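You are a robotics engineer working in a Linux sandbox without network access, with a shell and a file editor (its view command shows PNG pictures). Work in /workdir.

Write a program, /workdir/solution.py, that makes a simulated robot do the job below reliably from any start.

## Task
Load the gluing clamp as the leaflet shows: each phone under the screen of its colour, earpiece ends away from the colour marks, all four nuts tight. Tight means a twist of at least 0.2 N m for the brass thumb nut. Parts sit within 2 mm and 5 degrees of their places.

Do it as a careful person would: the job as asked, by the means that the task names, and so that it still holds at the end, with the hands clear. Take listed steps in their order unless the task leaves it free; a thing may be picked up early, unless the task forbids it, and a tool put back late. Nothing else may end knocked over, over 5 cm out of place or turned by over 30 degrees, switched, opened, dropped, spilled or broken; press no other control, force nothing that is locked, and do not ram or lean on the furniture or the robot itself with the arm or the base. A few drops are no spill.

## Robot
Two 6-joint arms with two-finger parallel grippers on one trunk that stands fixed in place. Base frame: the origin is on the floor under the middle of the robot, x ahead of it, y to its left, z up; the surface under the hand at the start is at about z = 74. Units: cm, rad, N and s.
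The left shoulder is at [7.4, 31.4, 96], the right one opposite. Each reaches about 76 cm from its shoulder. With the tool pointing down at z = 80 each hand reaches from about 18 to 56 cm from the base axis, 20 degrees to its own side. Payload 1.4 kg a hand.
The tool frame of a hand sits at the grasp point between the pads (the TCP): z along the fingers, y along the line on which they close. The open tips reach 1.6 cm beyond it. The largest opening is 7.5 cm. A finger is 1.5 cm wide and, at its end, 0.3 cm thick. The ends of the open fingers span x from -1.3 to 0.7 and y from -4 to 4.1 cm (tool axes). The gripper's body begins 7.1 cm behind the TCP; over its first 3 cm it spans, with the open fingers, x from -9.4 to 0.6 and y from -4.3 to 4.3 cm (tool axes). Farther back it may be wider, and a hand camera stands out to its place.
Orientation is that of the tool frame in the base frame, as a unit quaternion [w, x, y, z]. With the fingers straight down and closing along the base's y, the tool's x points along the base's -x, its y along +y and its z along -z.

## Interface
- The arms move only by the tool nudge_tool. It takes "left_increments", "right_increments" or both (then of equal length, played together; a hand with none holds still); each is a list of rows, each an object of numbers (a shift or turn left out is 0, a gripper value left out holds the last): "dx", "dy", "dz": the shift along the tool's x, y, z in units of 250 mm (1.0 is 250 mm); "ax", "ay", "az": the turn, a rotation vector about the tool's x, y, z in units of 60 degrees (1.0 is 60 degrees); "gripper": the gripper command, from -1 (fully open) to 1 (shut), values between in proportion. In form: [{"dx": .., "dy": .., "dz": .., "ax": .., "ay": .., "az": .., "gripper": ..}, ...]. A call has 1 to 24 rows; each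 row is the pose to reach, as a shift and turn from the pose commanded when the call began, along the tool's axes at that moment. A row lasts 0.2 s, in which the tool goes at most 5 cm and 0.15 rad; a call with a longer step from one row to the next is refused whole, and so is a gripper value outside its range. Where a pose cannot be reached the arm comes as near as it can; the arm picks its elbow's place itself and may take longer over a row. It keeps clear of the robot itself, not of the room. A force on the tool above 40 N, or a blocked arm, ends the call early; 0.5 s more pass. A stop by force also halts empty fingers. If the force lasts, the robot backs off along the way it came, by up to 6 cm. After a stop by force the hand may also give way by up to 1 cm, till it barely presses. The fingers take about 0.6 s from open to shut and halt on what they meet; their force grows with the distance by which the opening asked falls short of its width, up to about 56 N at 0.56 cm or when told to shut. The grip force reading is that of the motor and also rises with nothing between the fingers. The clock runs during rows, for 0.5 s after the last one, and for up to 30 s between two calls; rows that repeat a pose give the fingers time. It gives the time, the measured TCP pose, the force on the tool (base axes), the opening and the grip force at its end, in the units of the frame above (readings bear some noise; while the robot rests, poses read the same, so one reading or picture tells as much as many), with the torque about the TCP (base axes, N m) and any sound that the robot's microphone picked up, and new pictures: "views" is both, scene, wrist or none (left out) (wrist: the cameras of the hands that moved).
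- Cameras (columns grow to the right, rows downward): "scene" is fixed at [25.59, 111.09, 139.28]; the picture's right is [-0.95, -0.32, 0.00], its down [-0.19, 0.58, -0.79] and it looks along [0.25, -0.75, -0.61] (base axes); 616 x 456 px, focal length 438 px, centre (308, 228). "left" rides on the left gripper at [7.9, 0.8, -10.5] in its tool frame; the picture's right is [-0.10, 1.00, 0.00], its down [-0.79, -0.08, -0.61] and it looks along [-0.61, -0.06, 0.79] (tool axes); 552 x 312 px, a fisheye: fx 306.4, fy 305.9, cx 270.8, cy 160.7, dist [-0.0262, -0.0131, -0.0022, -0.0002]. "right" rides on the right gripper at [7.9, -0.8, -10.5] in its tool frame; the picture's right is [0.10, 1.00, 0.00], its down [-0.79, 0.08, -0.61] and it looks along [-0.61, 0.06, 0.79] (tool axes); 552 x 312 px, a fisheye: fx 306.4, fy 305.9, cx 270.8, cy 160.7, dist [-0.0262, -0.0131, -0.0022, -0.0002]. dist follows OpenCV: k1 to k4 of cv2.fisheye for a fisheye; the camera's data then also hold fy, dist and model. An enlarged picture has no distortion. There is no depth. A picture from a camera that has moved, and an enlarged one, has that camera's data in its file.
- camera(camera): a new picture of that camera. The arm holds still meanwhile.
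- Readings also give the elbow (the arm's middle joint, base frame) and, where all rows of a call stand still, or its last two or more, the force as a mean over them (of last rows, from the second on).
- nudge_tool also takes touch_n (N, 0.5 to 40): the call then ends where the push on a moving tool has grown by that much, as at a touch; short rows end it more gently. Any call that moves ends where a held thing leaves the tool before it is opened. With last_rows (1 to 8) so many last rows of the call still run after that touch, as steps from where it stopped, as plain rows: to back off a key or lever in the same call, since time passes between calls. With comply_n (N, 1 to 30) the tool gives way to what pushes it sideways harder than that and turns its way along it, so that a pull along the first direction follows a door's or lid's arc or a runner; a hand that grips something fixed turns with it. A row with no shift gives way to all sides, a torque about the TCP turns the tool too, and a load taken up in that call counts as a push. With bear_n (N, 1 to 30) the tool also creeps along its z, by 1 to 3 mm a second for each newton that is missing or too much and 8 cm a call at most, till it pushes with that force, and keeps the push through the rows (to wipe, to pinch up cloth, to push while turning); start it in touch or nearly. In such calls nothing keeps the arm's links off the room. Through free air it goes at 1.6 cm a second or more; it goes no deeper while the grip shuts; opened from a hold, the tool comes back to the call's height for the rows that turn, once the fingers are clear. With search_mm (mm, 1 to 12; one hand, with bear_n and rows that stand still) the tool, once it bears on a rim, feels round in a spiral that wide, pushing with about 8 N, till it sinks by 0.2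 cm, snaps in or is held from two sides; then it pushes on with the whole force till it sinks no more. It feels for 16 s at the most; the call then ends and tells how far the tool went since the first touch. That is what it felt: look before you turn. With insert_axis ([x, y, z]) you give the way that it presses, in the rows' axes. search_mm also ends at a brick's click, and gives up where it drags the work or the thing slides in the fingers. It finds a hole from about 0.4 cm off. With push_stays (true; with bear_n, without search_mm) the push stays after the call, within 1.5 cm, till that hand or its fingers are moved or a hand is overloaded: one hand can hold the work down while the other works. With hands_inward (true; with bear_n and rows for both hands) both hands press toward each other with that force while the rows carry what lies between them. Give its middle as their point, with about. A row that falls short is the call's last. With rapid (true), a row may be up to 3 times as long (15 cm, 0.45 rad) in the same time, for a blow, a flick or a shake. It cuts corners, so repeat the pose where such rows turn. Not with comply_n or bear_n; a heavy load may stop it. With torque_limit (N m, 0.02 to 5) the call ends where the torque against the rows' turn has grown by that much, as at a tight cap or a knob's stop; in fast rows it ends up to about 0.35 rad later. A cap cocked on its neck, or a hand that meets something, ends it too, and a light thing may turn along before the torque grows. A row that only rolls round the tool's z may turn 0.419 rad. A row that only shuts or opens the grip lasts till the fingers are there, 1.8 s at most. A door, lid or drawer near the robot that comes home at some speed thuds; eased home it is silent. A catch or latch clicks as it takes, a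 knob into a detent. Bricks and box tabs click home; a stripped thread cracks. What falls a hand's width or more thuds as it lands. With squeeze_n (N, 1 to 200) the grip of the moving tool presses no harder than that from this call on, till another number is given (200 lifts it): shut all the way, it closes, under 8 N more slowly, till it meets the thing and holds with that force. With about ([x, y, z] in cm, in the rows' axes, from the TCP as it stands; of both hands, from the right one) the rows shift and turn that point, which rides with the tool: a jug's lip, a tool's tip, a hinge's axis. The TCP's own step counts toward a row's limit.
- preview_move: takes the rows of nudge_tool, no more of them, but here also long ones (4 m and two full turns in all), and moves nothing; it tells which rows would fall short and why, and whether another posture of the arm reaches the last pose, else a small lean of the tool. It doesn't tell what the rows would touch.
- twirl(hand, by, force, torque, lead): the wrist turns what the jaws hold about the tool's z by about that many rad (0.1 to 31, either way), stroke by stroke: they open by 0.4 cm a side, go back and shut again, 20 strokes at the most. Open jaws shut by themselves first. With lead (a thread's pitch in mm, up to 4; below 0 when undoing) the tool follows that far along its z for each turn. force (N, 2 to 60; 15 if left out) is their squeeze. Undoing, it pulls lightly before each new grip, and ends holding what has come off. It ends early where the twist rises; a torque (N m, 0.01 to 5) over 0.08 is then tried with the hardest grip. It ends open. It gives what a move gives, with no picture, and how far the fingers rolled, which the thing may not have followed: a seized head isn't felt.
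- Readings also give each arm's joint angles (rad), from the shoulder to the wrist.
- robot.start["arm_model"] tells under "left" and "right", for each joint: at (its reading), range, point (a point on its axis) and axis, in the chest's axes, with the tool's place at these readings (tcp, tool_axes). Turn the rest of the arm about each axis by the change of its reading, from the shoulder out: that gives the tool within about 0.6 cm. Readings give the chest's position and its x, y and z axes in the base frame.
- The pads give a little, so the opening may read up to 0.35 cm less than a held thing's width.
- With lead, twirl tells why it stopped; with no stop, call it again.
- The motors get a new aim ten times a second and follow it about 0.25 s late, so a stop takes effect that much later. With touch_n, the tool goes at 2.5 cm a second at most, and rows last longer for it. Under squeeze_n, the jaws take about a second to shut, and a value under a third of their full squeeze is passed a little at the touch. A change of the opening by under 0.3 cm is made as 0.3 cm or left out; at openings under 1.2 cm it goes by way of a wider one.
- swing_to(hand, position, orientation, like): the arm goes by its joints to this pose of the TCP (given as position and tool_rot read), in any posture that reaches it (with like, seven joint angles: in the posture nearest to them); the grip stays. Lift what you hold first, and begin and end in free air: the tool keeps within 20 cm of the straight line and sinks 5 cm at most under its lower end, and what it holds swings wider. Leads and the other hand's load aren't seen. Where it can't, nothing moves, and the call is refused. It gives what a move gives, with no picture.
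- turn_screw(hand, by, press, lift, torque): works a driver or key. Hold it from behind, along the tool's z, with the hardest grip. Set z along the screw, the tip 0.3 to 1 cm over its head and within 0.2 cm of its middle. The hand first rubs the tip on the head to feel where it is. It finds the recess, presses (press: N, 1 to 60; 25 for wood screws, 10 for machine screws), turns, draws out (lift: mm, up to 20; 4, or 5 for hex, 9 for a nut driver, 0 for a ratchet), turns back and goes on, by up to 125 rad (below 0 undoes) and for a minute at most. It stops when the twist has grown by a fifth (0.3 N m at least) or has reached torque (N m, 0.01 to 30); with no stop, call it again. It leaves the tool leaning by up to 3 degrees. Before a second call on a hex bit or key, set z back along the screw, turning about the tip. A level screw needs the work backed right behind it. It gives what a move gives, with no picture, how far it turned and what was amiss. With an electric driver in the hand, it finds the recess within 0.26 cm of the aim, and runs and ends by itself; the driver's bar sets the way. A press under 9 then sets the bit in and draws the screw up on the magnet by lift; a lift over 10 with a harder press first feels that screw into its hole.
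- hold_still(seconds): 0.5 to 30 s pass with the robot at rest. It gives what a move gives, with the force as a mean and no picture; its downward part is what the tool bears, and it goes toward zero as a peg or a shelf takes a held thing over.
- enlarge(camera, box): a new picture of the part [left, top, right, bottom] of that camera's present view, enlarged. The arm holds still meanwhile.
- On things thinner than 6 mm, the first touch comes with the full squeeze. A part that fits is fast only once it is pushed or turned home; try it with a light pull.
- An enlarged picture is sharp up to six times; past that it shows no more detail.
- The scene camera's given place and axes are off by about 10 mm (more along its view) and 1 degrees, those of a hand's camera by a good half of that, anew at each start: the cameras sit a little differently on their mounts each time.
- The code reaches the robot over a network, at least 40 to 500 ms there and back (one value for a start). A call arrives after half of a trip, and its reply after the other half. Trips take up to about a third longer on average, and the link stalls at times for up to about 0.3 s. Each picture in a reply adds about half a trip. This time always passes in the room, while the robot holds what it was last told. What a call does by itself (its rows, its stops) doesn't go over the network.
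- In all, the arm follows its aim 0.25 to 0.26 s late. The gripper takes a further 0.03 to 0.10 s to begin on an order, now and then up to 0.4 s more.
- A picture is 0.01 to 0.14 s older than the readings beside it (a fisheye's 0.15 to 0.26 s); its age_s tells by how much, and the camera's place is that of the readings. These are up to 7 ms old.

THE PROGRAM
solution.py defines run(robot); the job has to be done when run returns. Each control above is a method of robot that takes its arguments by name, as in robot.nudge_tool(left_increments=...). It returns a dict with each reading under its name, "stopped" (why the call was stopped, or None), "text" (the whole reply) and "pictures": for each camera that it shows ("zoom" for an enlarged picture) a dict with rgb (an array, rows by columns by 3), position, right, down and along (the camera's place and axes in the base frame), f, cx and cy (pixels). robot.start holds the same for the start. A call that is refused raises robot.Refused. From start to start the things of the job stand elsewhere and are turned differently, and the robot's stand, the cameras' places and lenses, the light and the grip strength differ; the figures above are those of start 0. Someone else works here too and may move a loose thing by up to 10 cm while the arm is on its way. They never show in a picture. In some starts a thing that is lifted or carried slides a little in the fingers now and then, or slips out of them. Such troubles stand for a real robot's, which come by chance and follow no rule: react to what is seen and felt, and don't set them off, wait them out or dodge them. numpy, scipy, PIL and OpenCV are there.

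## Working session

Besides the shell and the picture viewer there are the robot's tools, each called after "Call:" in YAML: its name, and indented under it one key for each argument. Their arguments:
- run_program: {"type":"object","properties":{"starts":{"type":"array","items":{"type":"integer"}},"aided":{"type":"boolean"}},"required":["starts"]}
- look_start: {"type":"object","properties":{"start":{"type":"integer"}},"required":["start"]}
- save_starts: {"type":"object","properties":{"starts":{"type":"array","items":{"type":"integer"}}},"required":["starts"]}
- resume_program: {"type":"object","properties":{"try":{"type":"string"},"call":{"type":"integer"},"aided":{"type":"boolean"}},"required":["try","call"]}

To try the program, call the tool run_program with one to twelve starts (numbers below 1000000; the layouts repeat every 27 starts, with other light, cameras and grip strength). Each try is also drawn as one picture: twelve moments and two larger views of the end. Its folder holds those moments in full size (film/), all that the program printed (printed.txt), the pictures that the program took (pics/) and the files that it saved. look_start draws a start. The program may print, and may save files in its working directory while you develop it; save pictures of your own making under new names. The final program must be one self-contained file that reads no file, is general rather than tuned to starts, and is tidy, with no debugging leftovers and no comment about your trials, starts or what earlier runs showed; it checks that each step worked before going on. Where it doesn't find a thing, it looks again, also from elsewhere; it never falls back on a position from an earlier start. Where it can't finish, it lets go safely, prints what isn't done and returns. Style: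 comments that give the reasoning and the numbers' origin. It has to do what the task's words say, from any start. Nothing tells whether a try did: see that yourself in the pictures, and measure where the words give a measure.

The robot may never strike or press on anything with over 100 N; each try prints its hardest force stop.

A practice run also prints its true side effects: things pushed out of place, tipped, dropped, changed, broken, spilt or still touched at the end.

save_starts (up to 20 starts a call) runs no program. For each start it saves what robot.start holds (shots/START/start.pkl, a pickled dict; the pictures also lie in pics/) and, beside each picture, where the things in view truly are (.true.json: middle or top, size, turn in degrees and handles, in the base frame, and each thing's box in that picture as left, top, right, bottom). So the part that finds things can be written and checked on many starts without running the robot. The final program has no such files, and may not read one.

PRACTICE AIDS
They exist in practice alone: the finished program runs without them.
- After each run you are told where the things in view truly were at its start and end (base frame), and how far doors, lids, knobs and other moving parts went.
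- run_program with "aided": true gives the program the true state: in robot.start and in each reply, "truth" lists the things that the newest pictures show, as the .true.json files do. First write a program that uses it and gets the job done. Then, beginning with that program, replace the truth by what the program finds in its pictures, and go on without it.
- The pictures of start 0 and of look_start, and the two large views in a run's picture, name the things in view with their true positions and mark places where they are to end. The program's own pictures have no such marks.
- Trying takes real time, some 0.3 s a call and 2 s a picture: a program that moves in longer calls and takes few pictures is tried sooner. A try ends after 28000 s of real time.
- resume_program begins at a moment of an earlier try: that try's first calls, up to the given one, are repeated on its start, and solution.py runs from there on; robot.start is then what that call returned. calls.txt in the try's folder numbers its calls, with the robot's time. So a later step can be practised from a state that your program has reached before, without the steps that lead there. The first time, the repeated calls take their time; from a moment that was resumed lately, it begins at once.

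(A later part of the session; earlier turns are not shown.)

```bash
cd /workdir; cat src/10_geom* src/20_shapes* src/30_vision*
```

```text
from contextlib import suppress
from functools import lru_cache

import cv2
import numpy as np
from scipy.optimize import least_squares
from scipy.spatial import ConvexHull
from scipy.spatial.transform import Rotation

DEG = np.pi / 180
UP = np.array([0.0, 0.0, 1.0])


# ---------------------------------------------------------------- geometry

def rot(vector):
    return cv2.Rodrigues(np.array(vector, float))[0]


def rotvec(R):
    return Rotation.from_matrix(R).as_rotvec()


def pose(p=(0, 0, 0), R=np.eye(3)):
    T = np.eye(4)
    T[:3, :3], T[:3, 3] = R, p
    return T


def shift(x=0.0, y=0.0, z=0.0):
    return pose((x, y, z))


def turn(x=0.0, y=0.0, z=0.0):
    return pose(R=rot((x, y, z)))


def flat(x, y, z, yaw=0.0):
    return pose((x, y, z), rot((0, 0, yaw)))


def lifted(T, height):
    return shift(z=height) @ T


def inv(T):
    return pose(-T[:3, :3].T @ T[:3, 3], T[:3, :3].T)


def apply(T, points):
    return np.asarray(points, float) @ T[:3, :3].T + T[:3, 3]


def gap(A, B):
    """Shift and rotation vector that take pose A to pose B, in the axes both are given in."""
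    return np.r_[B[:3, 3] - A[:3, 3], rotvec(B[:3, :3] @ A[:3, :3].T)]


def moved(T, d):
    return pose(T[:3, 3] + d[:3], rot(d[3:]) @ T[:3, :3])


def heading(T):
    return np.arctan2(T[1, 0], T[0, 0])


def slope(T):
    return np.arccos(np.clip(T[2, 2], -1, 1))


def wrap(angle, period=2 * np.pi):
    return (angle + period / 2) % period - period / 2


def norm(v):
    return np.linalg.norm(v, axis=-1)


def unit(v):
    return v / np.maximum(norm(v), 1e-12)[..., None]


def ramp(x, zero, one):
    return np.clip((x - zero) / (one - zero), 0, 1)


def grid(u0, u1, v0, v1, step):
    """Cell centres that fill a rectangle."""
    u, v = [np.linspace(a, b, 2 * max(1, round(abs(b - a) / step)) + 1)[1::2] for a, b in ((u0, u1), (v0, v1))]
    return np.stack(np.meshgrid(u, v), -1).reshape(-1, 2)


def frame(a, b, width, step):
    """Points in a band of that width outside the rectangle of half sides a and b."""
    sides = [grid(-a, a, b, b + width, step), grid(a, a + width, -b, b, step)]
    return np.vstack(sides + [-s for s in sides])


def circle(radius, n=24, centre=(0, 0)):
    t = np.arange(n) * 2 * np.pi / n
    return radius * np.c_[np.cos(t), np.sin(t)] + centre


def prism(outline, z0, z1):
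    return [(u, v, z) for u, v in outline for z in (z0, z1)]


CORNERS = [(su, sv) for su in (-1, 1) for sv in (-1, 1)]


def rounded(a, b, r=0.0):
    arc = np.linspace(0, np.pi / 2, 4 if r else 1)
    return [(su * (a - r + r * np.cos(t)), sv * (b - r + r * np.sin(t))) for su, sv in CORNERS for t in arc]


class Solid:
    """A convex body: it has an outline, and it hides what lies behind it."""

    def __init__(self, vertices, tint=None, room=np.inf):
        self.vertices, self.tint, self.room = np.array(vertices, float), tint, room
        hull = ConvexHull(self.vertices)
        self.faces = hull.equations
        self.planes = np.unique(self.faces.round(6), axis=0)
        self.edges = np.array([(tri[k - 1], tri[k - 2], f, other[k])
                               for f, (tri, other) in enumerate(zip(hull.simplices, hull.neighbors))
                               for k in range(3)
                               if other[k] > f and self.faces[f, :3] @ self.faces[other[k], :3] < 1 - 1e-6])

    def outline(self, eye):
        """Ends and outward directions of the edges between faces turned to and from the eye."""
        front = self.faces[:, :3] @ eye + self.faces[:, 3] > 0
        a, b, f, g = self.edges[front[self.edges[:, 2]] != front[self.edges[:, 3]]].T
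        return self.vertices[a], self.vertices[b], self.faces[f, :3] + self.faces[g, :3]

    def creases(self, eye):
        """The same for the square edges between two faces that are both turned to the eye."""
        front = self.faces[:, :3] @ eye + self.faces[:, 3] > 0.5
        f, g = self.edges[:, 2:].T
        a, b, f, g = self.edges[front[f] & front[g] & ((self.faces[f] * self.faces[g])[:, :3].sum(1) < 0.1)].T
        return self.vertices[a], self.vertices[b], self.faces[f, :3] - self.faces[g, :3]

    def hides(self, eye, points, margin, far=1.0):
        """Whether the sight lines to the points, up to `far` times their length, pass through."""
        start = self.planes[:, :3] @ eye + self.planes[:, 3] - margin
        rate = (points - eye) @ self.planes[:, :3].T
        t = -start / np.where(np.abs(rate) < 1e-9, 1e-9, rate)
        return np.where(rate < 0, t, 0).max(1).clip(0) < np.minimum(np.where(rate < 0, 99, t).min(1), far)

    def clearance(self, points):
        """A lower bound of each point's distance; below 0 inside."""
        return (points @ self.planes[:, :3].T + self.planes[:, 3]).max(1)


# ---------------------------------------------------------------- the parts

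class Shape:
    """What a thing looks like. Its origin is the middle of its top face, u runs along it, w up."""

    def __init__(self, name, half, thick, period=2 * np.pi):
        self.name, self.half, self.thick, self.period = name, np.array(half), thick, period
        self.kind = name.split()[-1]
        # Height of the top face over the table as laid out: the mat is 0.4 thick, a screen's stand 0.85.
        self.top = thick + (1.25 if self.kind == 'screen' else 0.4)
        self.solids, self.lines, self.patches = [], [], []
        a, b = half
        skin = circle(a, 16) if period == 0 else np.vstack([frame(a - 0.1, b - 0.1, 0.2, 0.5), grid(-a, a, -b, b, 1.0)])
        self.skin = np.c_[skin, np.zeros(len(skin))]

    def solid(self, vertices, tint=None, room=np.inf):
        """`room` is how far an edge is from the next one that it could be taken for."""
        self.solids.append(Solid(vertices, tint, room))

    def line(self, a, b, outward, tint, room=np.inf):
        """A printed edge, with more of the tint on its inner side."""
        self.lines.append((np.array(a, float), np.array(b, float), np.array(outward, float), tint, room))

    def rectangle(self, u0, u1, v0, v1, tint, room=np.inf, trim=0.1, w=0.02):
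        for u, out in ((u0, -1), (u1, 1)):
            self.line((u, v0 + trim, w), (u, v1 - trim, w), (out, 0, 0), tint, room)
        for v, out in ((v0, -1), (v1, 1)):
            self.line((u0 + trim, v, w), (u1 - trim, v, w), (0, out, 0), tint, room)

    def ring(self, centre, radius, tint, room=np.inf, w=0.0):
        for d in circle(1, 12):
            middle, side = np.r_[centre + radius * d, w], 0.24 * radius * np.array([-d[1], d[0], 0])
            self.line(middle - side, middle + side, (*d, 0), tint, room)

    def patch(self, colour, weight, points):
        """Points that show the colour class, or with a weight below 0 do not."""
        self.patches.append((colour, weight, np.c_[points, np.zeros(len(points))]))

    def edge_points(self, eye, step, blur):
        """Points along the edges that the eye sees, with direction, outward direction and tint."""
        edges = [(*line[:4], -1) for line in self.lines if line[4] > blur]
        for i, solid in enumerate(self.solids):
            if solid.tint and solid.room > blur:
                edges += [(*edge, solid.tint, i) for edge in zip(*solid.outline(eye))]
        if self.kind in ('pad', 'platen', 'nut') and blur < 0.2:
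            edges += [(*edge, 'any', 0) for edge in zip(*self.solids[0].creases(eye))]
        a, b, out, tint, owner = map(np.array, zip(*edges))
        count = np.floor(norm(b - a) / step + 0.7).astype(int)
        e = np.repeat(np.arange(len(a)), count)
        t = (np.arange(len(e)) - np.repeat(np.cumsum(count) - count, count) + 0.5) / count[e]
        points, keep = a[e] + t[:, None] * (b - a)[e], np.ones(len(e), bool)
        # An outline in front of another solid of the same thing has no contrast, so it goes too.
        far = np.where(owner[e] < 0, 0.985, 9.0)
        for i, solid in enumerate(self.solids):
            keep &= ~solid.hides(eye, points, 0.02, far) | (owner[e] == i)
        e = e[keep]
        return points[keep], unit(b - a)[e], out[e], tint[e]


# All sizes below are in cm and were measured in enlarged pictures of the parts.
COLOURS = ('white', 'gold', 'blue')
PHONE_HALF = {'white': (5.8, 2.8), 'gold': (6.2, 2.95), 'blue': (6.6, 3.1)}
NEST_V = {'white': 8.4, 'gold': 0.0, 'blue': -8.4}
STUD_U, STUD_V, STUD_TOP = 3.6, 13.3, 5.1
FACE = 0.35  # tool x of the fingers' side that faces the camera; the tip ends 1.3 behind it
RIM_TINT = {'white': 'light', 'gold': 'gold', 'blue': 'blue'}


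def own_colour(shape, colour, points, weight):
    for other, cast in (('gold', 'warm'), ('blue', 'cool')):
        shape.patch(cast, weight if other == colour else -0.6 * weight, points)


def make_phone(colour):
    """u points to the earpiece end, which has the large board with the white chip."""
    a, b = PHONE_HALF[colour]
    shape = Shape(colour + ' phone', (a, b), 0.62)
    shape.solid(prism(rounded(a, b), -0.62, 0), RIM_TINT[colour], 0.25)
    lip = [(0, 0), (0.15, 0), (0.08, 0.22), (0, 0.22)]
    for su, sv in CORNERS:
        shape.solid([(su * (a - d), sv * (b - s), z) for d, z in lip for s in (0, 1.73)], RIM_TINT[colour], 0.12)
        shape.solid([(su * (a - s), sv * (b - d), z) for d, z in lip for s in (0, 1.73)], RIM_TINT[colour], 0.12)
    # The print scales with the phone: battery, flex strip, large board, small board and chip.
    battery, strip, large, small, chip = np.array([
        (-0.694, 0.387, -0.370, 0.773), (-0.755, 0.425, -0.701, -0.479), (0.464, 0.869, -0.775, 0.774),
        (-0.888, -0.760, -0.739, 0.738), (0.539, 0.795, 0.087, 0.669)]) * (a, a, b, b)
    for box, tint in ((battery, 'dark'), (strip, 'gold'), (large, 'dark'), (small, 'dark'), (chip, 'light')):
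        shape.rectangle(*box, tint)
    for inset, tint in ((0.242, 'dark'), (0.436, 'light')):
        shape.rectangle(inset - a, a - inset, inset - b, b - inset, tint, 0.19, 0.2)
    shape.patch('black', 1.0, grid(*battery, 0.3))
    shape.patch('black', -0.4, grid(*chip, 0.3))
    shape.patch('black', -0.3, grid(*strip, 0.3))
    shape.patch('black', -0.3, frame(a + 0.2, b + 0.2, 0.5, 0.3))
    shape.patch('gold', 1.0, grid(*strip, 0.3))
    shape.patch('gold', -1.0, grid(*battery, 0.3))
    own_colour(shape, colour, frame(a - 0.2, b - 0.2, 0.16, 0.3), 0.8)
    return shape


def make_screen(colour):
    """u points to the earpiece slot; the other end has the round button."""
    a, b = np.array(PHONE_HALF[colour]) - 0.2
    shape = Shape(colour + ' screen', (a, b), 0.3)
    shape.solid(prism(rounded(a, b), -0.3, 0), 'any', 0.27)
    display = (-0.7445 * a, 0.778 * a, -0.899 * b, 0.899 * b)
    # The display lacks the bezel's colour; mere darkness would also fit the blue bezel's outer edge.
    shape.rectangle(*display, {'white': 'dark', 'gold': 'blue', 'blue': 'gold'}[colour])
    shape.rectangle(0.873 * a, 0.899 * a, -0.24 * b, 0.24 * b, 'dark', 0.3, 0.03)
    shape.ring((-0.879 * a, 0), 0.165 * b, 'any', 0.3, 0.02)
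    bezel = np.vstack([grid(s * 0.8 * a, s * 0.98 * a, -0.95 * b, 0.95 * b, 0.3) for s in (-1, 1)])
    shape.patch('black', 1.0, grid(*display, 0.3))
    shape.patch('black', -0.7, bezel)
    shape.patch('black', -0.3, frame(a, b, 0.5, 0.3))
    own_colour(shape, colour, bezel, 0.7)
    shape.patch('mat', -0.5, bezel)
    return shape


def make_slab(name, a, b, thick, corner, colour, tint):
    shape = Shape(name, (a, b), thick, np.pi)
    shape.solid(prism(rounded(a, b, corner), -thick, 0), tint)
    shape.patch(colour, 0.5, grid(-a, a, -b, b, 0.3))
    shape.patch(colour, 0.5, frame(a - 0.8, b - 0.8, 0.6, 0.3))
    shape.patch(colour, -1.0, frame(a + 0.3, b + 0.3, 0.7, 0.3))
    return shape


def make_pad(width=5.2):
    """In a grip the foam narrows, along its whole length, to the fingers' opening."""
    return make_slab('pad', 5.6, width / 2, 0.8, 0.4, 'orange', 'orange')


def make_bar():
    """It is 2.2 wide, but its rounded edges make it look 0.03 narrower."""
    shape = make_slab('bar', 14.5, 1.085, 1.0, 0.25, 'red', 'red')
    for end in (-1, 1):
        shape.ring((end * STUD_V, 0), 0.475, 'any', 0.4)
        shape.line((end * 14.5, -0.8, 0.02), (end * 14.5, 0.8, 0.02), (end, 0, 0), 'any')
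        shape.patch('red', -0.3, grid(end * 14.9, end * 15.9, -1.1, 1.1, 0.3))
        shape.patch('red', 0.3, grid(end * 11.5, end * 14.3, -0.9, 0.9, 0.3))
    return shape


def make_nut():
    shape = Shape('nut', (1.3, 1.3), 1.4, 0)
    shape.solid(prism(circle(1.3), -0.9, 0), 'any')
    shape.solid(prism(circle(0.8), -1.4, -0.9))
    shape.ring((0, 0), 0.42, 'any', 0.4)
    shape.patch('brass', 1.0, np.vstack([circle(r) for r in (0.65, 0.9, 1.15)]))
    shape.patch('brass', -1.0, np.vstack([circle(r) for r in (2.0, 2.3)]))
    return shape


def make_bed():
    """u points away from the colour marks."""
    shape = Shape('bed', (8.25, 14.5), 1.4)
    shape.rectangle(-8.25, 8.25, -14.5, 14.5, 'steel', 0.6, 0.8, 0)
    stop = [(0, 0), (0.5, 0), (0.5, 0.4), (0.15, 0.4), (0, 0.25)]
    stops, around = [], []
    for colour, v in NEST_V.items():
        a, b = np.array(PHONE_HALF[colour]) + 0.04
        for su, sv in CORNERS:
            shape.solid([(su * (a + d), v + sv * (b + s), z) for d, z in stop for s in (-1.3, 0.5)], 'dark')
            shape.solid([(su * (a + s), v + sv * (b + d), z) for d, z in stop for s in (-1.3, 0)], 'dark')
            stops += [(su * (a + 0.25), v + sv * (b - s)) for s in (-0.25, 0.2, 0.6, 1.0)]
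            stops += [(su * (a - s), v + sv * (b + 0.25)) for s in (0.2, 0.6, 1.0)]
            around += [(su * (a + 0.3), v + sv * (b - 2.0)), (su * (a - 2.1), v + sv * (b + 0.7))]
        shape.rectangle(-8.1, -7.5, v - 1.4, v + 1.4, RIM_TINT[colour], trim=0.05, w=0)
        if colour != 'white':
            shape.patch(colour, 0.3, grid(-8.0, -7.6, v - 1.2, v + 1.2, 0.3))
            shape.patch(colour, -0.3, grid(7.6, 8.0, v - 1.2, v + 1.2, 0.3))
    for su, sv in CORNERS:
        centre = (su * STUD_U, sv * STUD_V)
        shape.solid(prism(circle(0.4, 24, centre), 0, STUD_TOP - 0.24)
                    + [(*p, STUD_TOP) for p in circle(0.23, 24, centre)], 'any')
        shape.skin = np.vstack([shape.skin] + [(*p, w) for p in circle(0.4, 8, centre) for w in (1, 2, 3, 4, STUD_TOP)])
    shape.skin = np.vstack([shape.skin, np.c_[stops, np.full(len(stops), 0.4)]])
    shape.patch('dim', 1.0, stops)
    shape.patch('dim', -1.0, around)
    shape.patch('mat', -0.4, frame(7.0, 12.8, 1.0, 0.5))
    shape.patch('mat', 0.4, grid(-10.5, -9.0, -14, 14, 0.5))
    return shape


def make_fingers(opening):
    """Both fingers in the tool frame: bodies that hide and collide, and the outline of the tips."""
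    shape = Shape('fingers', (0, 0), 0)
    for side in (-1, 1):
        def at(x, y, z):
            return np.array((FACE + x, side * (opening / 2 + y), z))
        near, outer, far = at(0, 0, 1.6), at(0, 0.283, 1.6), at(-1.29, -0.02, 1.45)
        for a, b, out in ((near, outer, (0, 0, 1)), (near, far, (0, -side, 0)),
                          (far, at(-3.9, 0.11, -1.5), (0, -side, 0)), (outer, at(0, 0.6, -0.2), (0, side, 0))):
            shape.line(a + 0.08 * (b - a), b - 0.08 * (b - a), out, 'dark')
    return shape


@lru_cache(64)
def finger_bodies(opening):
    tip = [(0, 0, 1.6), (0, 0.3, 1.6), (-1.3, 0, 1.5), (-1.3, 0.3, 1.5)]
    neck = [(0, 0, -0.5), (0, 0.7, -0.5), (-3.1, 0, -0.5), (-3.1, 0.5, -0.5)]
    root = [(0, 0, -7), (0, 3.3, -7), (-8.7, 0, -7), (-8.7, 1.5, -7)]
    bodies = [Solid([(FACE + x, side * (opening / 2 + y), z) for x, y, z in part])
              for side in (-1, 1) for part in (tip + neck, neck + root)]
    return bodies + [Solid(prism([(x, y) for x in (0.6, -9.4) for y in (-4.6, 4.6)], -12, -6.3))]


# The camera is a cube of 2.3 cm on a strut; 0.4 cm is added for its mount's play.
CAMERA_BODY = Solid([(x, y, z) for x, z in ((8.9, -9.3), (10.8, -11.7), (8.4, -13.6), (0, -13.6), (0, -11.5))
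                     for y in (-2.4, 2.4)])
PHONE = {colour: make_phone(colour) for colour in COLOURS}
SCREEN = {colour: make_screen(colour) for colour in COLOURS}
PLATEN = make_slab('platen', 5.7, 2.75, 0.8, 0.27, 'black', 'black')
PAD, BAR, NUT, BED = make_pad(), make_bar(), make_nut(), make_bed()
STAND = prism(grid(-4, 4, -1.8, 1.8, 0.6), -0.3, -0.7)  # points of a screen's stand, in the screen's frame
COUNT = {**dict.fromkeys([*PHONE.values(), *SCREEN.values()], 1), PAD: 3, PLATEN: 3, BAR: 2, NUT: 4}


# ---------------------------------------------------------------- seeing

def luminance(c):
    return c @ np.array([0.3, 0.5, 0.2], np.float32)


# How much of a tint a colour has; an edge of that tint has more of it inside than outside.
TINTS = {
    'dark': lambda c: -luminance(c),
    'light': luminance,
    'black': lambda c: 0.5 * c.min(-1) - 1.5 * c.max(-1),
    'blue': lambda c: c[..., 2] - c[..., 0],
    'gold': lambda c: c[..., 0] - c[..., 2],
    'red': lambda c: c[..., 0] - 1.5 * c[..., 1],
    'orange': lambda c: np.minimum(c[..., 0] - c[..., 1], 3 * (c[..., 1] - c[..., 2])),
    'steel': lambda c: 2 * (c[..., 2] - c[..., 1]) + 0.5 * np.minimum(c[..., 1] - c[..., 0], 0),
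}


def mat_colour(pictures):
    """The mat is the greenest of the large, bright, pale areas; it serves as the white balance."""
    c = np.vstack([p.rgb[::3, ::3].reshape(-1, 3) for p in pictures]).astype(float) + 1
    c = c[(c[:, 1] > 80) & (c.min(1) > 0.65 * c.max(1))]
    green = c[:, 1] / c[:, ::2].max(1)
    low, high = np.percentile(green, (70, 95))
    return np.median(c[(green >= low) & (green <= high)], axis=0)


def colour_classes(rgb, mat):
    """Soft memberships, 0 to 1, by hue, saturation and brightness beside the mat's."""
    balanced = (rgb * (np.array([0.89, 1.0, 0.89]) / mat)).astype(np.float32)
    hue, sat, value = cv2.split(cv2.cvtColor(balanced, cv2.COLOR_RGB2HSV))

    def hues(low, high, soft=5):
        return ramp(np.abs(wrap(hue - (low + high) / 2, 360)), (high - low + soft) / 2, (high - low - soft) / 2)
    lit = ramp(value, 0.12, 0.22)
    # Blur thins a phone's rim, but leaves it a cast of over 0.11 where it is gold or blue.
    cast = (balanced[..., 2] - balanced[..., 0]) / (balanced[..., 2] + balanced[..., 0] + 0.02)
    return {
        'warm': ramp(cast, -0.04, -0.1),
        'cool': ramp(cast, 0.05, 0.11),
        'black': ramp(value, 0.52, 0.34) * ramp(sat * value, 0.24, 0.14),
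        'dim': ramp(value / cv2.blur(value, (21, 21)).clip(0.05), 0.9, 0.65),
        'mat': ramp(balanced[..., 1] / balanced[..., ::2].mean(2).clip(0.01), 1.04, 1.09) * ramp(sat, 0.45, 0.3) * lit,
        'red': hues(-25, 5) * ramp(sat, 0.2, 0.35) * lit,
        'orange': hues(6, 25) * ramp(sat, 0.4, 0.55) * lit,
        'gold': hues(21, 60) * ramp(sat, 0.22, 0.38) * lit,
        'blue': hues(195, 245) * ramp(sat, 0.35, 0.5) * lit,
        'brass': np.maximum(hues(30, 72) * ramp(sat, 0.25, 0.4) * lit, ramp(value, 1.35, 1.5)),
    }


class Sighting:
    """A fitted pose with its covariance, and the share and number of edge points that agree."""

    def __init__(self, T, spread, share=0.0, count=0):
        self.T, self.spread, self.share, self.count = T, spread, share, count
        self.colour = self.cover = self.merit = 0.0


class Picture:
    """A hand camera's picture. T is the camera's pose; `hand` lists (solid, pose) in the way."""

    def __init__(self, data, T=np.eye(4), mat=None, hand=()):
        self.rgb, self.T, self.mat, self.hand = np.asarray(data['rgb']), T, mat, list(hand)
        self.f = np.array([data['f'], data.get('fy') or data['f']], float)
        self.centre = np.array([data['cx'], data['cy']], float)
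        self.lens = np.r_[data['dist'][::-1], 1] if data.get('model') == 'fisheye' else None
        self.smooth = cv2.GaussianBlur(self.rgb.astype(np.float32), (0, 0), 0.7)

    def pixel(self, points):
        X = apply(inv(self.T), points)
        if self.lens is None:
            return X[..., :2] / np.maximum(X[..., 2:], 1e-3) * self.f + self.centre
        r = np.maximum(norm(X[..., :2]), 1e-9)
        angle = np.minimum(np.arctan2(r, X[..., 2]), 1.4)
        return X[..., :2] * (angle * np.polyval(self.lens, angle ** 2) / r)[..., None] * self.f + self.centre

    def ray(self, pixels):
        d = (pixels - self.centre) / self.f
        if self.lens is not None:
            angle = r = np.maximum(norm(d), 1e-9)
            for _ in range(10):
                angle = r / np.polyval(self.lens, angle ** 2)
            d = d * (np.tan(angle) / r)[..., None]
        return unit(np.c_[d, np.ones(len(d))]) @ self.T[:3, :3].T

    def ground(self, pixel, z):
        eye, ray = self.T[:3, 3], self.ray(np.array([pixel], float))[0]
        return eye + ray * (z - eye[2]) / min(ray[2], -0.3)

    def colours(self, pixels):
        """Pixel i covers i to i + 1 in the cameras' data, hence the half."""
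        at = (pixels - 0.5).astype(np.float32)
        return cv2.remap(self.smooth, at[..., 0], at[..., 1], cv2.INTER_CUBIC, borderMode=cv2.BORDER_REPLICATE)

    def shows(self, points, others=()):
        pixels = self.pixel(points)
        seen = (pixels > 3).all(1) & (pixels < np.array(self.rgb.shape[1::-1]) - 4).all(1)
        for bodies, margin in ((self.hand, 0.15), (others, 0.06)):
            for solid, T in bodies:
                back = inv(T)
                seen[seen] = ~solid.hides(apply(back, self.T[:3, 3]), apply(back, points[seen]), margin, 0.99)
        return seen

    def edges(self, shape, T, reach, others):
        """For each model edge point, the sight line to the best edge within `reach` rad across it."""
        eye = self.T[:3, 3]
        distance = norm(T[:3, 3] - eye)
        step = np.clip(min(6 * distance / self.f[0], 0.1 * shape.half[0]), 0.08, 0.3)
        blur = distance * max(3 / self.f[0], 1.5 * reach)
        points, along, out, tint = shape.edge_points(apply(inv(T), eye), step, blur)
        seen = self.shows(apply(T, points), others)
        if seen.sum() < 8:
            return None
        points, along, out, tint = points[seen], along[seen], out[seen], tint[seen]
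        X, d = apply(T, points), along @ T[:3, :3].T
        across = unit(np.cross(X - eye, d))
        across *= np.sign((across * (out @ T[:3, :3].T)).sum(1))[:, None]
        at = self.pixel(X)
        tangent = unit(self.pixel(X + 1e-3 * d) - at)
        normal = tangent[:, ::-1] * (-1, 1)
        gain = ((self.pixel(X + 1e-4 * norm(X - eye)[:, None] * across) - at) * normal).sum(1) / 1e-4
        normal *= np.sign(gain)[:, None]
        width = np.clip(reach * np.median(np.abs(gain)), 2, 45)
        offsets = np.arange(-int(width) - 3, int(width) + 4.0)
        profile = np.mean([self.colours((at + s * tangent)[:, None] + offsets[:, None] * normal[:, None])
                           for s in (-1.2, 0, 1.2)], axis=0)
        change = norm(profile[:, 2:] - profile[:, :-2])
        contrast = change.copy()
        for name in set(tint) - {'any'}:
            amount = TINTS[name](profile[tint == name])
            contrast[tint == name] = amount[:, :-2] - amount[:, 2:]
        contrast, middle, offsets = contrast[:, 1:-1], change[:, 1:-1], offsets[2:-2]
        # An edge is a peak of colour change with the right sense, above the grain of 4 grey levels.
        peak = (middle >= change[:, :-2]) & (middle > change[:, 2:]) & (contrast > np.maximum(4, 0.2 * middle))
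        merit = peak * np.sqrt(np.abs(contrast)) * np.exp(-0.5 * (offsets / width) ** 2)
        i, j = np.arange(len(at)), merit.argmax(1)
        a, b, c = change[i, j], change[i, j + 1], change[i, j + 2]
        offset = offsets[j] + np.clip(0.5 * (a - c) / np.minimum(a - 2 * b + c, -1e-6), -0.5, 0.5)
        weight = (merit[i, j] > 0) * np.clip(contrast[i, j] / 15, 0, 1)
        return points, along, self.ray(at + offset[:, None] * normal), np.abs(gain), weight

    def colour_score(self, shape, T, others):
        """Agreement of the patches with their colour classes, -1 to 1, and the share of them in view."""
        total, weights, cover = 0.0, 1e-9, []
        for colour, weight, points in shape.patches:
            points = apply(T, points)
            seen = self.shows(points, others)
            cover.append(seen.mean())
            if seen.any() and colour != 'dim':
                member = colour_classes(self.colours(self.pixel(points[seen])[None]), self.mat)[colour]
                total += weight * seen.mean() * (2 * member.mean() - 1)
                weights += abs(weight) * seen.mean()
        return total / weights, np.mean(cover)

    def right_way_round(self, shape, T, others):
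        """Above 0 where a screen's slot and button are at the ends where the pose has them, below 0 if swapped."""
        a, b = shape.half
        u, v = np.meshgrid(np.linspace(0.78 * a, 0.98 * a, 20), np.linspace(-0.6 * b, 0.6 * b, 45))
        slot = np.hypot(u - 0.886 * a, (np.abs(v) - 0.24 * b).clip(0))
        ring = np.hypot(u - 0.879 * a, v) - 0.15 * b
        score = 0.0
        for end in (-1, 1):
            points = apply(T, np.stack([end * u, v, 0 * u], -1))
            if self.shows(points.reshape(-1, 3), others).all():
                colours = self.colours(self.pixel(points))
                # The edges across the screen drop out with the median along them.
                ink = norm(colours - np.median(colours, axis=0)).astype(np.float32)
                fits = [cv2.matchTemplate(ink, np.exp(-(d[2:-2, 2:-2] / 0.12) ** 2).astype(np.float32),
                                          cv2.TM_CCOEFF_NORMED).max() for d in (slot, ring)]
                score += end * (fits[0] - fits[1])
        return score

    def sight(self, shape, T, reach, trust, others=()):
        found = fit([self], shape, T, reach, trust, others)
        found.colour, found.cover = self.colour_score(shape, found.T, others)
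        found.merit = (found.share + found.colour) / 2
        return found

    def polish(self, shape, seen, trust, others=()):
        """Parallel edges let a fit catch on the wrong ones, so a poor one is tried again from round about."""
        along = unit((seen.T - self.T)[:3, 3])
        for d in (0.4 * along, 0.25 * unit(np.cross(along, UP)), 0.2 * UP):
            for sense in (1, -1) if seen.share < 0.82 else ():
                other = self.sight(shape, shift(*sense * d) @ seen.T, 0.2, trust, others)
                seen = other if other.share > seen.share + 0.03 else seen
        return seen

    def candidates(self, shape, plane, radius, most, others=(), yaws=None):
        """Poses in a plane where the shape's colour patches match best, best first."""
        cell, size = 0.3, norm(shape.half) + 1.7
        k, n = int(size / cell) + 1, int((radius + size) / cell) + 1
        axis = np.arange(-n, n + 1) * cell
        points = apply(plane, np.stack(np.meshgrid(axis, axis, 0), -1).reshape(-1, 3))
        seen = self.shows(points, others).reshape(len(axis), -1)
        classes = colour_classes(self.colours(self.pixel(points).reshape(len(axis), -1, 2)), self.mat)
        maps = {colour: ((2 * classes[colour] - 1) * seen).astype(np.float32) for colour, _, _ in shape.patches}
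        if yaws is None:
            # Steps that move the far corner by about 0.6 cm.
            yaws = np.linspace(0, shape.period, int(shape.period * size / 0.7) + 1, endpoint=False)
        scores = np.zeros((len(yaws), 2 * (n - k) + 1, 2 * (n - k) + 1), np.float32)
        for score, yaw in zip(scores, yaws):
            kernels = {colour: np.zeros((2 * k + 1, 2 * k + 1), np.float32) for colour in maps}
            for colour, weight, spots in shape.patches:
                column, row = (np.round(apply(turn(z=yaw), spots)[:, :2] / cell).astype(int) + k).T
                np.add.at(kernels[colour], (row, column), weight / len(spots))
            for colour in maps:
                score += cv2.matchTemplate(maps[colour], kernels[colour], cv2.TM_CCORR)
        best, which = scores.max(0) / sum(abs(w) for _, w, _ in shape.patches), scores.argmax(0)
        found = []
        while len(found) < most and best.max() > 0.3:
            row, column = map(int, np.unravel_index(best.argmax(), best.shape))
            found.append(plane @ flat(axis[column + k], axis[row + k], 0, yaws[which[row, column]]))
            cv2.circle(best, (column, row), int(min(2.5, 1.6 * shape.half.min()) / cell), -1, -1)
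        return found


def fit(pictures, shape, T, reach, trust, others=()):
    """Moves the pose T till the shape's edges lie on those in the pictures.

    `reach` is how far off they may be at first, in cm. `trust` is the guess's spread: sideways and
    in height in cm, in slope and in heading in rad.
    """
    guess, prior = T, np.diag(np.repeat(trust, (2, 1, 2, 1)) ** -2.0)
    angle = reach / norm(T[:3, 3] - pictures[0].T[:3, 3])
    while True:
        found = [(p, p.edges(shape, T, angle, others)) for p in pictures]
        found = [(np.tile(p.T[:3, 3], (len(e[0]), 1)), *e) for p, e in found if e]
        if not found:
            return Sighting(guess, np.linalg.inv(prior))
        eye, points, along, rays, gain, weight = map(np.concatenate, zip(*found))
        for i in range(6):
            X = apply(T, points)
            normal = unit(np.cross(rays, along @ T[:3, :3].T)) * (gain / norm(X - eye))[:, None]
            error = (normal * (X - eye)).sum(1)
            J = np.c_[normal, np.cross(X - T[:3, 3], normal)]
            # Points that disagree lose their say as the limit, in pixels, shrinks.
            limit = np.maximum(0.6 * 0.7 ** i * angle * gain, 0.6)
            w = weight / (1 + (error / limit) ** 2) ** 2 / (2 * limit) ** 2
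            spread = np.linalg.inv(J.T @ (J * w[:, None]) + prior)
            T = moved(T, -spread @ (J.T @ (w * error) + prior @ gap(guess, T)))
        if angle < 0.005:
            good = (weight > 0) & (np.abs(error) < np.maximum(1.0, 0.025 * gain / norm(X - eye)))
            return Sighting(T, spread, good.mean(), good.sum())
        angle /= 2
```

```bash
cd /workdir; cat src/40_kin* src/50_arm*
```

```text
# ---------------------------------------------------------------- the arms

def camera_pose(data):
    return pose(data['position'], rot(rotvec(np.array([data['right'], data['down'], data['along']]).T)))


class Chain:
    """An arm's kinematics: a swivel, three pitch joints in one plane, a wrist yaw and a roll."""

    def __init__(self, start, side):
        model = start['arm_model'][side]
        self.used = [i for i, axis in enumerate(model['axis']) if norm(np.array(axis)) > 0.5]
        # One arm counts its swivel, wrist yaw and roll the other way round.
        mirror = -np.sign(model['axis'][0][2])
        self.sense = np.array([mirror, 1, 1, 1, mirror, mirror])
        q, points = self.angles(model['at']), np.array(model['point'])[self.used] + start['chest position']
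        self.low, self.high = np.sort([self.angles(end) for end in np.array(model['range']).T], axis=0)
        self.base = points[0] * (1, 1, 0)
        R = self.axes(q)
        # The wrist centre is where the roll axis meets that of the wrist yaw.
        points[4] = points[5] + R[:, 2] * ((points[4] - points[5]) @ R[:, 2])
        plane = apply(turn(z=q[0]), points[1:5] - self.base) @ (1j, 0, 1)
        # In the arm's plane, as complex numbers (up + i outward), each link at pitch 0.
        self.shoulder, self.links = plane[0], np.diff(plane) / np.exp(1j * np.cumsum(q[1:4]))
        self.hand = (np.array(model['tcp']) + start['chest position'] - points[4]) @ R * (1, 0, 1)

    def angles(self, reading):
        middle = np.array([0, 0, 0, 0, np.pi / 2, 0])
        return middle + self.sense * (np.array(reading)[self.used] - middle)

    @staticmethod
    def axes(q):
        return rot((0, 0, -q[0])) @ rot((0, q[1:4].sum(), 0)) @ rot((np.pi / 2 - q[4], 0, 0)) @ rot((0, 0, -q[5]))

    def pivots(self, q):
        return self.shoulder + np.r_[0, np.cumsum(self.links * np.exp(1j * np.cumsum(q[1:4])))]

    def forward(self, q):
        wrist, R = self.pivots(q)[-1], self.axes(q)
        return pose(self.base + (wrist.imag * np.cos(q[0]), -wrist.imag * np.sin(q[0]), wrist.real) + R @ self.hand, R)

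    def inverse(self, T):
        """The joint angles with the elbow up; too far a pose gives a straight elbow."""
        x, y, z = T[:3, 3] - T[:3, :3] @ self.hand - self.base
        swivel = -np.arctan2(y, x)
        R = rot((0, 0, swivel)) @ T[:3, :3]
        pitch = np.pi + np.arctan2(-R[0, 2], -R[2, 2])
        yaw, roll = np.pi / 2 + np.arcsin(R[1, 2]), -np.arctan2(R[1, 0], R[1, 1])
        span = z + 1j * np.hypot(x, y) - self.shoulder - self.links[2] * np.exp(1j * pitch)
        a, b = np.abs(self.links[:2])
        bend = np.arccos(np.clip((abs(span) ** 2 - a * a - b * b) / (2 * a * b), -1, 1))
        elbow = bend - np.angle(self.links[1] / self.links[0])
        shoulder = np.angle(span / (self.links[0] + self.links[1] * np.exp(1j * elbow)))
        return np.array([swivel, shoulder, elbow, pitch - shoulder - elbow, yaw, roll])

    def jacobian(self, q):
        T = self.forward(q)
        return np.array([gap(T, self.forward(q + d)) for d in 1e-4 * np.eye(6)]).T / 1e-4


class Trouble(Exception):
    """A step did not work out."""


def tool_axes(yaw, tilt=0.0, lean=0.0):
    """Fingers down, the camera looking along `yaw`; `tilt` swings the tips that way, `lean` to its left."""
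    return turn(z=yaw) @ turn(y=-tilt) @ turn(x=lean) @ turn(y=np.pi)


class Arm:
    """Commands an arm in joint space, since its friction and its errors are those of the joints."""

    # Measured friction, in degrees of command: a joint rests within BAND of BIAS, trails by that much
    # as it slides, and begins to move under a pulse of one row of KICK. All are corrected in use.
    BIAS = np.array([0, -0.2, -0.5, 0, 0, 0]) * DEG
    BAND = np.array([0.4, 1.55, 1.1, 0.7, 0.7, 0.8]) * DEG
    KICK = np.array([1.2, 3.2, 1.6, 1.2, 1.25, 1.3]) * DEG
    # The joints' turns in a hop: they raise the tool by 2.5 cm, and cancel each other sideways.
    HOP = np.array([1.2, -2.0, -2.0, 2.6, 2.6, 2.4]) * DEG
    SHOULDER = np.eye(6)[1]

    def __init__(self, robot, side):
        self.robot, self.side, self.chain = robot, side, Chain(robot.start, side)
        self.bias, self.band, self.kick = self.BIAS, self.BAND, np.array([self.KICK] * 2)
        self.errors, self.aim, self.mat = np.zeros(15), None, None
        self.take(robot.start)
        # The mount as the robot takes it to be, and as measured against the fingers.
        self.mount = self.given_mount = inv(self.T) @ camera_pose(robot.start['pictures'][side])

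    def take(self, reply):
        """The readings of the angles are good to 0.0006 rad; those of the position, to 0.01 cm, refine them."""
        self.reply, self.opening = reply, reply[self.side + '_opening']
        q, (w, x, y, z) = self.chain.angles(reply[self.side + '_joint angles']), reply[self.side + '_tool_rot']
        read = pose(reply[self.side + '_position'], Rotation.from_quat((x, y, z, w)).as_matrix())
        weights = np.repeat((0.0006 / 0.01, 1), 3)
        J, miss = self.chain.jacobian(q) * weights[:, None], gap(self.chain.forward(q), read) * weights
        self.q = q + np.linalg.solve(J.T @ J + np.eye(6), J.T @ miss)

    # The readings' errors: an offset at each joint, sag at the three pitch joints that grows with
    # the hand's distance from them, and a small turn and shift of the hand.
    def bend(self, q, errors):
        out = self.chain.pivots(q).imag
        return errors[:6] + np.r_[0, errors[6:9] * (out[3] - out[:3]) / 30, 0, 0]

    def true(self, q, errors=None):
        errors = self.errors if errors is None else errors
        return self.chain.forward(q + self.bend(q, errors)) @ pose(errors[12:], rot(errors[9:12]))

    def solve(self, T):
        q = self.chain.inverse(T @ inv(pose(self.errors[12:], rot(self.errors[9:12]))))
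        return q - self.bend(q - self.errors[:6], self.errors)

    @property
    def T(self):
        return self.true(self.q)

    def slack(self, q):
        """How far the joints are from their ends, less room to command past the friction, in rad.

        The elbow keeps a bend of 0.3 rad, which costs only 0.6 cm of reach.
        """
        straight = -np.angle(self.chain.links[1] / self.chain.links[0])
        return min((q - self.chain.low).min() - 0.04, (self.chain.high - q).min() - 0.04, q[2] - straight - 0.3)

    def headroom(self, T):
        """How far the camera is from where the robot's body stops it or blocks its view: column and beam."""
        x, y, z = apply(T, self.given_mount[:3, 3])
        return min(norm((x, y) - self.chain.base[:2]) - 11, max(x - 20, z - 91, (x - 20 + z - 87) / 1.4))

    def reaches(self, T):
        return self.slack(self.solve(T)) > 0 and self.headroom(T) > 0

    def within_reach(self, T):
        """The pose, shifted toward the arm's base or away from it as far as it has to be."""
        inward = unit((self.chain.base - T[:3, 3]) * (1, 1, 0))
        shifted = (shift(*d * inward) @ T for d in sorted(np.arange(-10, 30, 0.5), key=abs))
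        return next(filter(self.reaches, shifted), T)

    def polar(self, azimuth, radius, z, yaw=0, tilt=0):
        """A pose about the arm's base; angles are in degrees, toward the robot's middle."""
        inward = -np.sign(self.chain.base[1]) * DEG
        return (pose(self.chain.base) @ turn(z=inward * azimuth) @ shift(radius, 0, z)
                @ tool_axes(inward * yaw, tilt * DEG))

    def bearing(self, point):
        x, y = (point - self.chain.base)[:2]
        return np.arctan2(y, x)

    def view(self, point, distance, yaw, tilt=0.0):
        """A pose that shows the point in the free part of the picture, 0.2 rad above the fingertips."""
        return pose(point) @ tool_axes(yaw, tilt) @ pose(-apply(self.mount, distance * unit(np.array([0, -0.2, 1]))))

    def sync(self):
        """Rows count from the commanded pose, which is unknown after a stop; this sets it anew."""
        T = self.chain.forward(self.q)
        self.aim, (x, y, z, w) = self.q, Rotation.from_matrix(T[:3, :3]).as_quat()
        with suppress(self.robot.Refused):
            self.take(self.robot.swing_to(hand=self.side, position=T[:3, 3].tolist(), orientation=[w, x, y, z]))

    def row(self, aim):
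        step = inv(self.chain.forward(self.aim)) @ self.chain.forward(aim)
        values = np.r_[step[:3, 3] / 25, rotvec(step[:3, :3]) / (60 * DEG)].tolist()
        return dict(zip(('dx', 'dy', 'dz', 'ax', 'ay', 'az'), values))

    def play(self, aims, opening=None, **options):
        """One row for each set of joint angles, or more where a step would be too long."""
        if self.aim is None:
            self.sync()
        steps = [self.aim]
        for aim in np.clip(aims, self.chain.low + 0.005, self.chain.high - 0.005):
            d = gap(self.chain.forward(steps[-1]), self.chain.forward(aim))
            steps += list(np.linspace(steps[-1], aim, int(max(norm(d[:3]) / 4.5, norm(d[3:]) / 0.14)) + 2)[1:])
        jaws = {} if opening is None else {'gripper': float(np.clip(1 - opening / 3.75, -1, 1))}
        for first in range(1, len(steps), 24):
            part = steps[first:first + 24]
            rows = [{**self.row(aim), **jaws} for aim in part]
            self.take(self.robot.nudge_tool(**{self.side + '_increments': rows}, **options))
            fault = self.reply['stopped'] or [text for key, text in self.reply.items() if 'out of reach' in key]
            self.aim = None if fault else part[-1]
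            if fault:
                raise Trouble(f'the {self.side} arm stopped: {fault}')

    def path(self, a, b, speed):
        """Rows from a to b: the TCP goes straight, eased at both ends, and turns as the joints would."""
        A, B = self.true(a), self.true(b)
        swing = np.abs(b - a)
        n = int(1.5 * max(norm(B[:3, 3] - A[:3, 3]) / speed, norm(swing[[0, 4, 5]]) / 0.14,
                          abs((b - a)[1:4].sum()) / 0.14)) + 2
        rows = []
        for t in (1 - np.cos(np.pi * np.arange(1, n) / n)) / 2:
            T = self.true(a + t * (b - a))
            q = self.solve(pose(A[:3, 3] + t * (B - A)[:3, 3], T[:3, :3]))
            rows.append(q if self.slack(q) > -0.1 else a + t * (b - a))
        return rows + [b]

    def friction(self, q):
        """The shoulder's grows with its load, and so with the reach; BAND holds at 42 cm."""
        radius = norm((self.chain.forward(q)[:3, 3] - self.chain.base)[:2])
        return self.band * (1, max(radius, 30) / 42, 1, 1, 1, 1)

    def learn(self, miss, sense, gain):
        """Corrects by what turns in these senses fell short. Loads change often, the friction hardly."""
        miss = gain * np.abs(sense) * miss.clip(-0.8 * DEG, 0.8 * DEG)
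        self.bias = np.clip(self.bias + miss, self.BIAS - DEG, self.BIAS + DEG)
        self.band = np.clip(self.band + 0.25 * sense * miss, 0.6 * self.BAND, 1.6 * self.BAND)

    @property
    def rest(self):
        """The command under which no joint creeps, and the arm neither presses nor springs when a load goes."""
        return self.q + self.bias

    def lead(self, rows):
        """Adds the friction to each joint in the sense in which it last turned; also gives the last senses."""
        aims, mark, sense = [], self.q, np.zeros(6)
        for q in rows:
            turned = np.abs(q - mark) > 0.1 * DEG
            sense, mark = np.where(turned, np.sign(q - mark), sense), np.where(turned, q, mark)
            aims.append(q + self.bias + sense * self.friction(q))
        return aims, sense

    def joints_for(self, goal):
        q = self.solve(goal)
        if self.slack(q) < -0.12:
            raise Trouble(f'the {self.side} arm does not reach {goal[:3, 3].round(1)}')
        return q

    def rows_through(self, goals, speed):
        rows = [self.q]
        for goal in goals:
            rows += self.path(rows[-1], self.joints_for(goal), speed)
        return rows[1:]

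    def follow(self, rows, **options):
        """Runs through the joint angles and comes to rest."""
        track = np.array([self.q, *rows])
        aims, sense = self.lead(rows)
        self.play(aims + aims[-1:] * 2, **options)
        # Only a joint that ends on a long turn in one sense shows how it trails.
        self.learn(track[-1] - self.q, sense * (sense * (track[-1] - track[-4:][0]) > 2 * DEG), 0.25)

    def go(self, *goals, speed=4.0, **options):
        """Moves through the poses at up to `speed` cm a row."""
        rows = self.rows_through(goals, speed)
        try:
            self.follow(rows, **options)
        except Trouble:
            # A row on the way that fell short of the robot's own body does no harm if the goal is reached.
            if self.reply['stopped']:
                raise
            self.follow(self.rows_through(goals[-1:], speed), **options)
        note('go', self.side, rows[-1], 'miss', (self.q - rows[-1]) / DEG, gap(goals[-1], self.T)[:3])  # dev

    def hop(self, q):
        """Rises, first by the shoulder alone so as to drag nothing, and comes down onto the joint angles.

        Every joint ends on a turn in a known sense, which repeats to about 0.07 cm.
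        """
        away, friction = np.sign(self.HOP), self.friction(q)
        self.play([self.rest - self.SHOULDER * (friction + 2 * DEG)] * 2
                  + [q + self.bias - away * friction + share * (self.HOP + 2 * away * friction)
                     for share in (1, 1, 1, 0.83, 0.67, 0.5, 0.33, 0.17, 0, 0, 0)])
        self.learn(q - self.q, -away, 0.5)
        note('hop', (self.q - q) / DEG, gap(self.true(q), self.T)[:3], self.bias / DEG, self.band / DEG)  # dev

    def pulse(self, turns):
        """Turns joints by less than their friction: a pulse moves one by about half its excess."""
        before, sense = self.q, np.sign(turns)
        which = (sense > 0).astype(int), range(6)
        self.play([self.rest + sense * self.kick[which] + turns / 0.55, self.rest, self.rest])
        short = sense * (turns - (self.q - before))
        stuck = sense * (self.q - before) < 0.04 * DEG
        self.kick[which] += np.where(stuck & (sense != 0), 0.12 * DEG, np.clip(0.6 * short, -0.15 * DEG, 0.1 * DEG))
        self.kick = self.kick.clip(0.6 * self.KICK, 1.5 * self.KICK)
        note('pulse', turns / DEG, (self.q - before) / DEG)  # dev

    def turns_to(self, held, goal):
        """Turns of the shoulder and the wrist that give a frame on the tool the goal's place and heading."""
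        T, joints, turns = self.T @ held, [1, 3, 4, 5], np.zeros(6)
        J = np.array([gap(T, self.true(self.q + d) @ held) for d in 1e-4 * np.eye(6)[joints]]).T / 1e-4
        turns[joints] = np.linalg.solve(J[[0, 1, 2, 5]], gap(T, goal)[[0, 1, 2, 5]])
        return turns

    def line_up(self, held, goal, height, within):
        """Sets the arm so that the shoulder alone will lower a frame on the tool onto the goal.

        Hops bring it near, and pulses of the wrist `within` so many cm. Tells whether it had to move.
        """
        over, hops, moves = self.joints_for(goal @ inv(held)) - self.shoulder_turn(height), 0, 0
        while moves < 8:
            turns = self.turns_to(held, goal)
            askew = norm(gap(goal, self.true(self.q + turns) @ held)[3:]) > 0.025 or abs(turns[3:]).max() > 2 * DEG
            # The levers, in cm, by which the wrist's joints move the ends of a part.
            turns *= np.abs(turns) * (0, 0, 0, 30, 24, 12) > within
            if hops < 3 and (askew or not -0.45 < (self.T @ held - goal)[2, 3] - height < 0.7):
                hops += 1
                self.hop(over)
            elif turns.any():
                self.pulse(turns.clip(-3 * DEG, 3 * DEG))
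            else:
                break
            moves += 1
        return moves > 0

    def shoulder_turn(self, depth):
        return self.SHOULDER * 0.01 * depth / (self.T - self.true(self.q + 0.01 * self.SHOULDER))[2, 3]

    def lower(self, depth):
        """Sinks by the shoulder alone, a little past the depth: the soft arm then presses with 1 to 3 N."""
        # From rest, the shoulder needs 0.8 degrees more than its friction to set off.
        push = self.SHOULDER * (np.maximum(self.shoulder_turn(depth) + 0.3 * DEG, 0.9 * DEG) + self.friction(self.q))
        before = self.T  # dev
        self.play(self.rest + np.outer((0.5, 0.7, 0.85, 1, 1, 1), push))
        note('lower', depth, push[1] / DEG, gap(before, self.T), self.reply[self.side + '_ft_force'])  # dev

    def lower_further(self, depth):
        """While its command still leads, the shoulder follows in steps as small as 0.3 degrees."""
        self.play([self.aim + self.shoulder_turn(depth)] * 2)

    def wiggle(self, size):
        """Works the tool that many cm to and fro in a star, under the standing push, so that a hole finds its stud.

        The swivel and the wrist's pitch do it, on levers of about 48 and 22 cm: they have little friction.
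        """
        middle, joints, aims = self.aim, np.eye(6)[[0, 3]], []
        for way, share in (((1, 0), 1), ((0, 1), 1), ((1, 1), 0.8), ((1, -1), 0.8), ((1, 1), 0.2)):
            swing = way * (self.band[[0, 3]] + share * size / np.array([48, 22])) @ joints
            aims += [middle + swing] * 2 + [middle - swing] * 2
        before = self.T  # dev
        self.play(aims + [middle] * 2)
        note('wiggle', size, gap(before, self.T) * [1, 1, 1, 57, 57, 57])  # dev

    def drag(self, way):
        """Pulls a heavy thing along. The arm is soft, so each joint is commanded ahead by all that it has lagged."""
        start, lead, length = self.T, np.zeros(6), norm(way)
        for _ in range(30):
            done = (self.T - start)[:3, 3] @ unit(way)
            if done > length - 0.25 or np.abs(lead).max() > 0.45:
                break
            q = self.solve(shift(*unit(way) * min(done + 0.8, length)) @ start)
            self.play([q + self.bias + lead] * 3)
            lead += 0.9 * (q - self.q)
            note('drag', done, lead / DEG, gap(start, self.T) * [1, 1, 1, 57, 57, 57], self.reply[self.side + '_ft_force'])  # dev
        self.play([self.rest + share * lead for share in (0.6, 0.3, 0, 0)])

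    def relax(self):
        self.play([self.rest])

    def grip(self, opening, squeeze=200):
        self.play([self.rest if self.aim is None else self.aim], opening, squeeze_n=squeeze)

    def look(self, box=None):
        if box is None:
            reply, name = self.robot.camera(camera=self.side), self.side
        else:
            reply, name = self.robot.enlarge(camera=self.side, box=[int(v) for v in box]), 'zoom'
        picture = Picture(reply['pictures'][name])
        picture.arm, picture.q, picture.opening = self, self.q, self.opening
        picture.n = LOG and LOG.n  # dev
        return self.locate(picture)

    def settle_in(self, pictures):
        """Takes the white balance from the mat, and the camera's place from the fingers in its view."""
        self.mat, fingers = mat_colour(pictures), make_fingers(self.opening)
        for picture in pictures:
            picture.T, picture.hand = self.given_mount, []
        found = max((fit(pictures, fingers, shift(x, y), 0.4, (0.5, 0.5, 0.008, 0.008))
                     for x, y in grid(-0.9, 0.9, -0.9, 0.9, 0.45)), key=lambda s: s.share)
        note('fingers', self.side, found.share, gap(np.eye(4), found.T))  # dev
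        if found.share > 0.5:
            self.mount = inv(found.T) @ self.given_mount

    def locate(self, picture):
        """Gives a picture its camera's pose by the errors as now known."""
        T = self.true(picture.q)
        picture.T, picture.mat = T @ self.mount, self.mat
        picture.hand = [(body, T) for body in finger_bodies(picture.opening)]
        return picture
```

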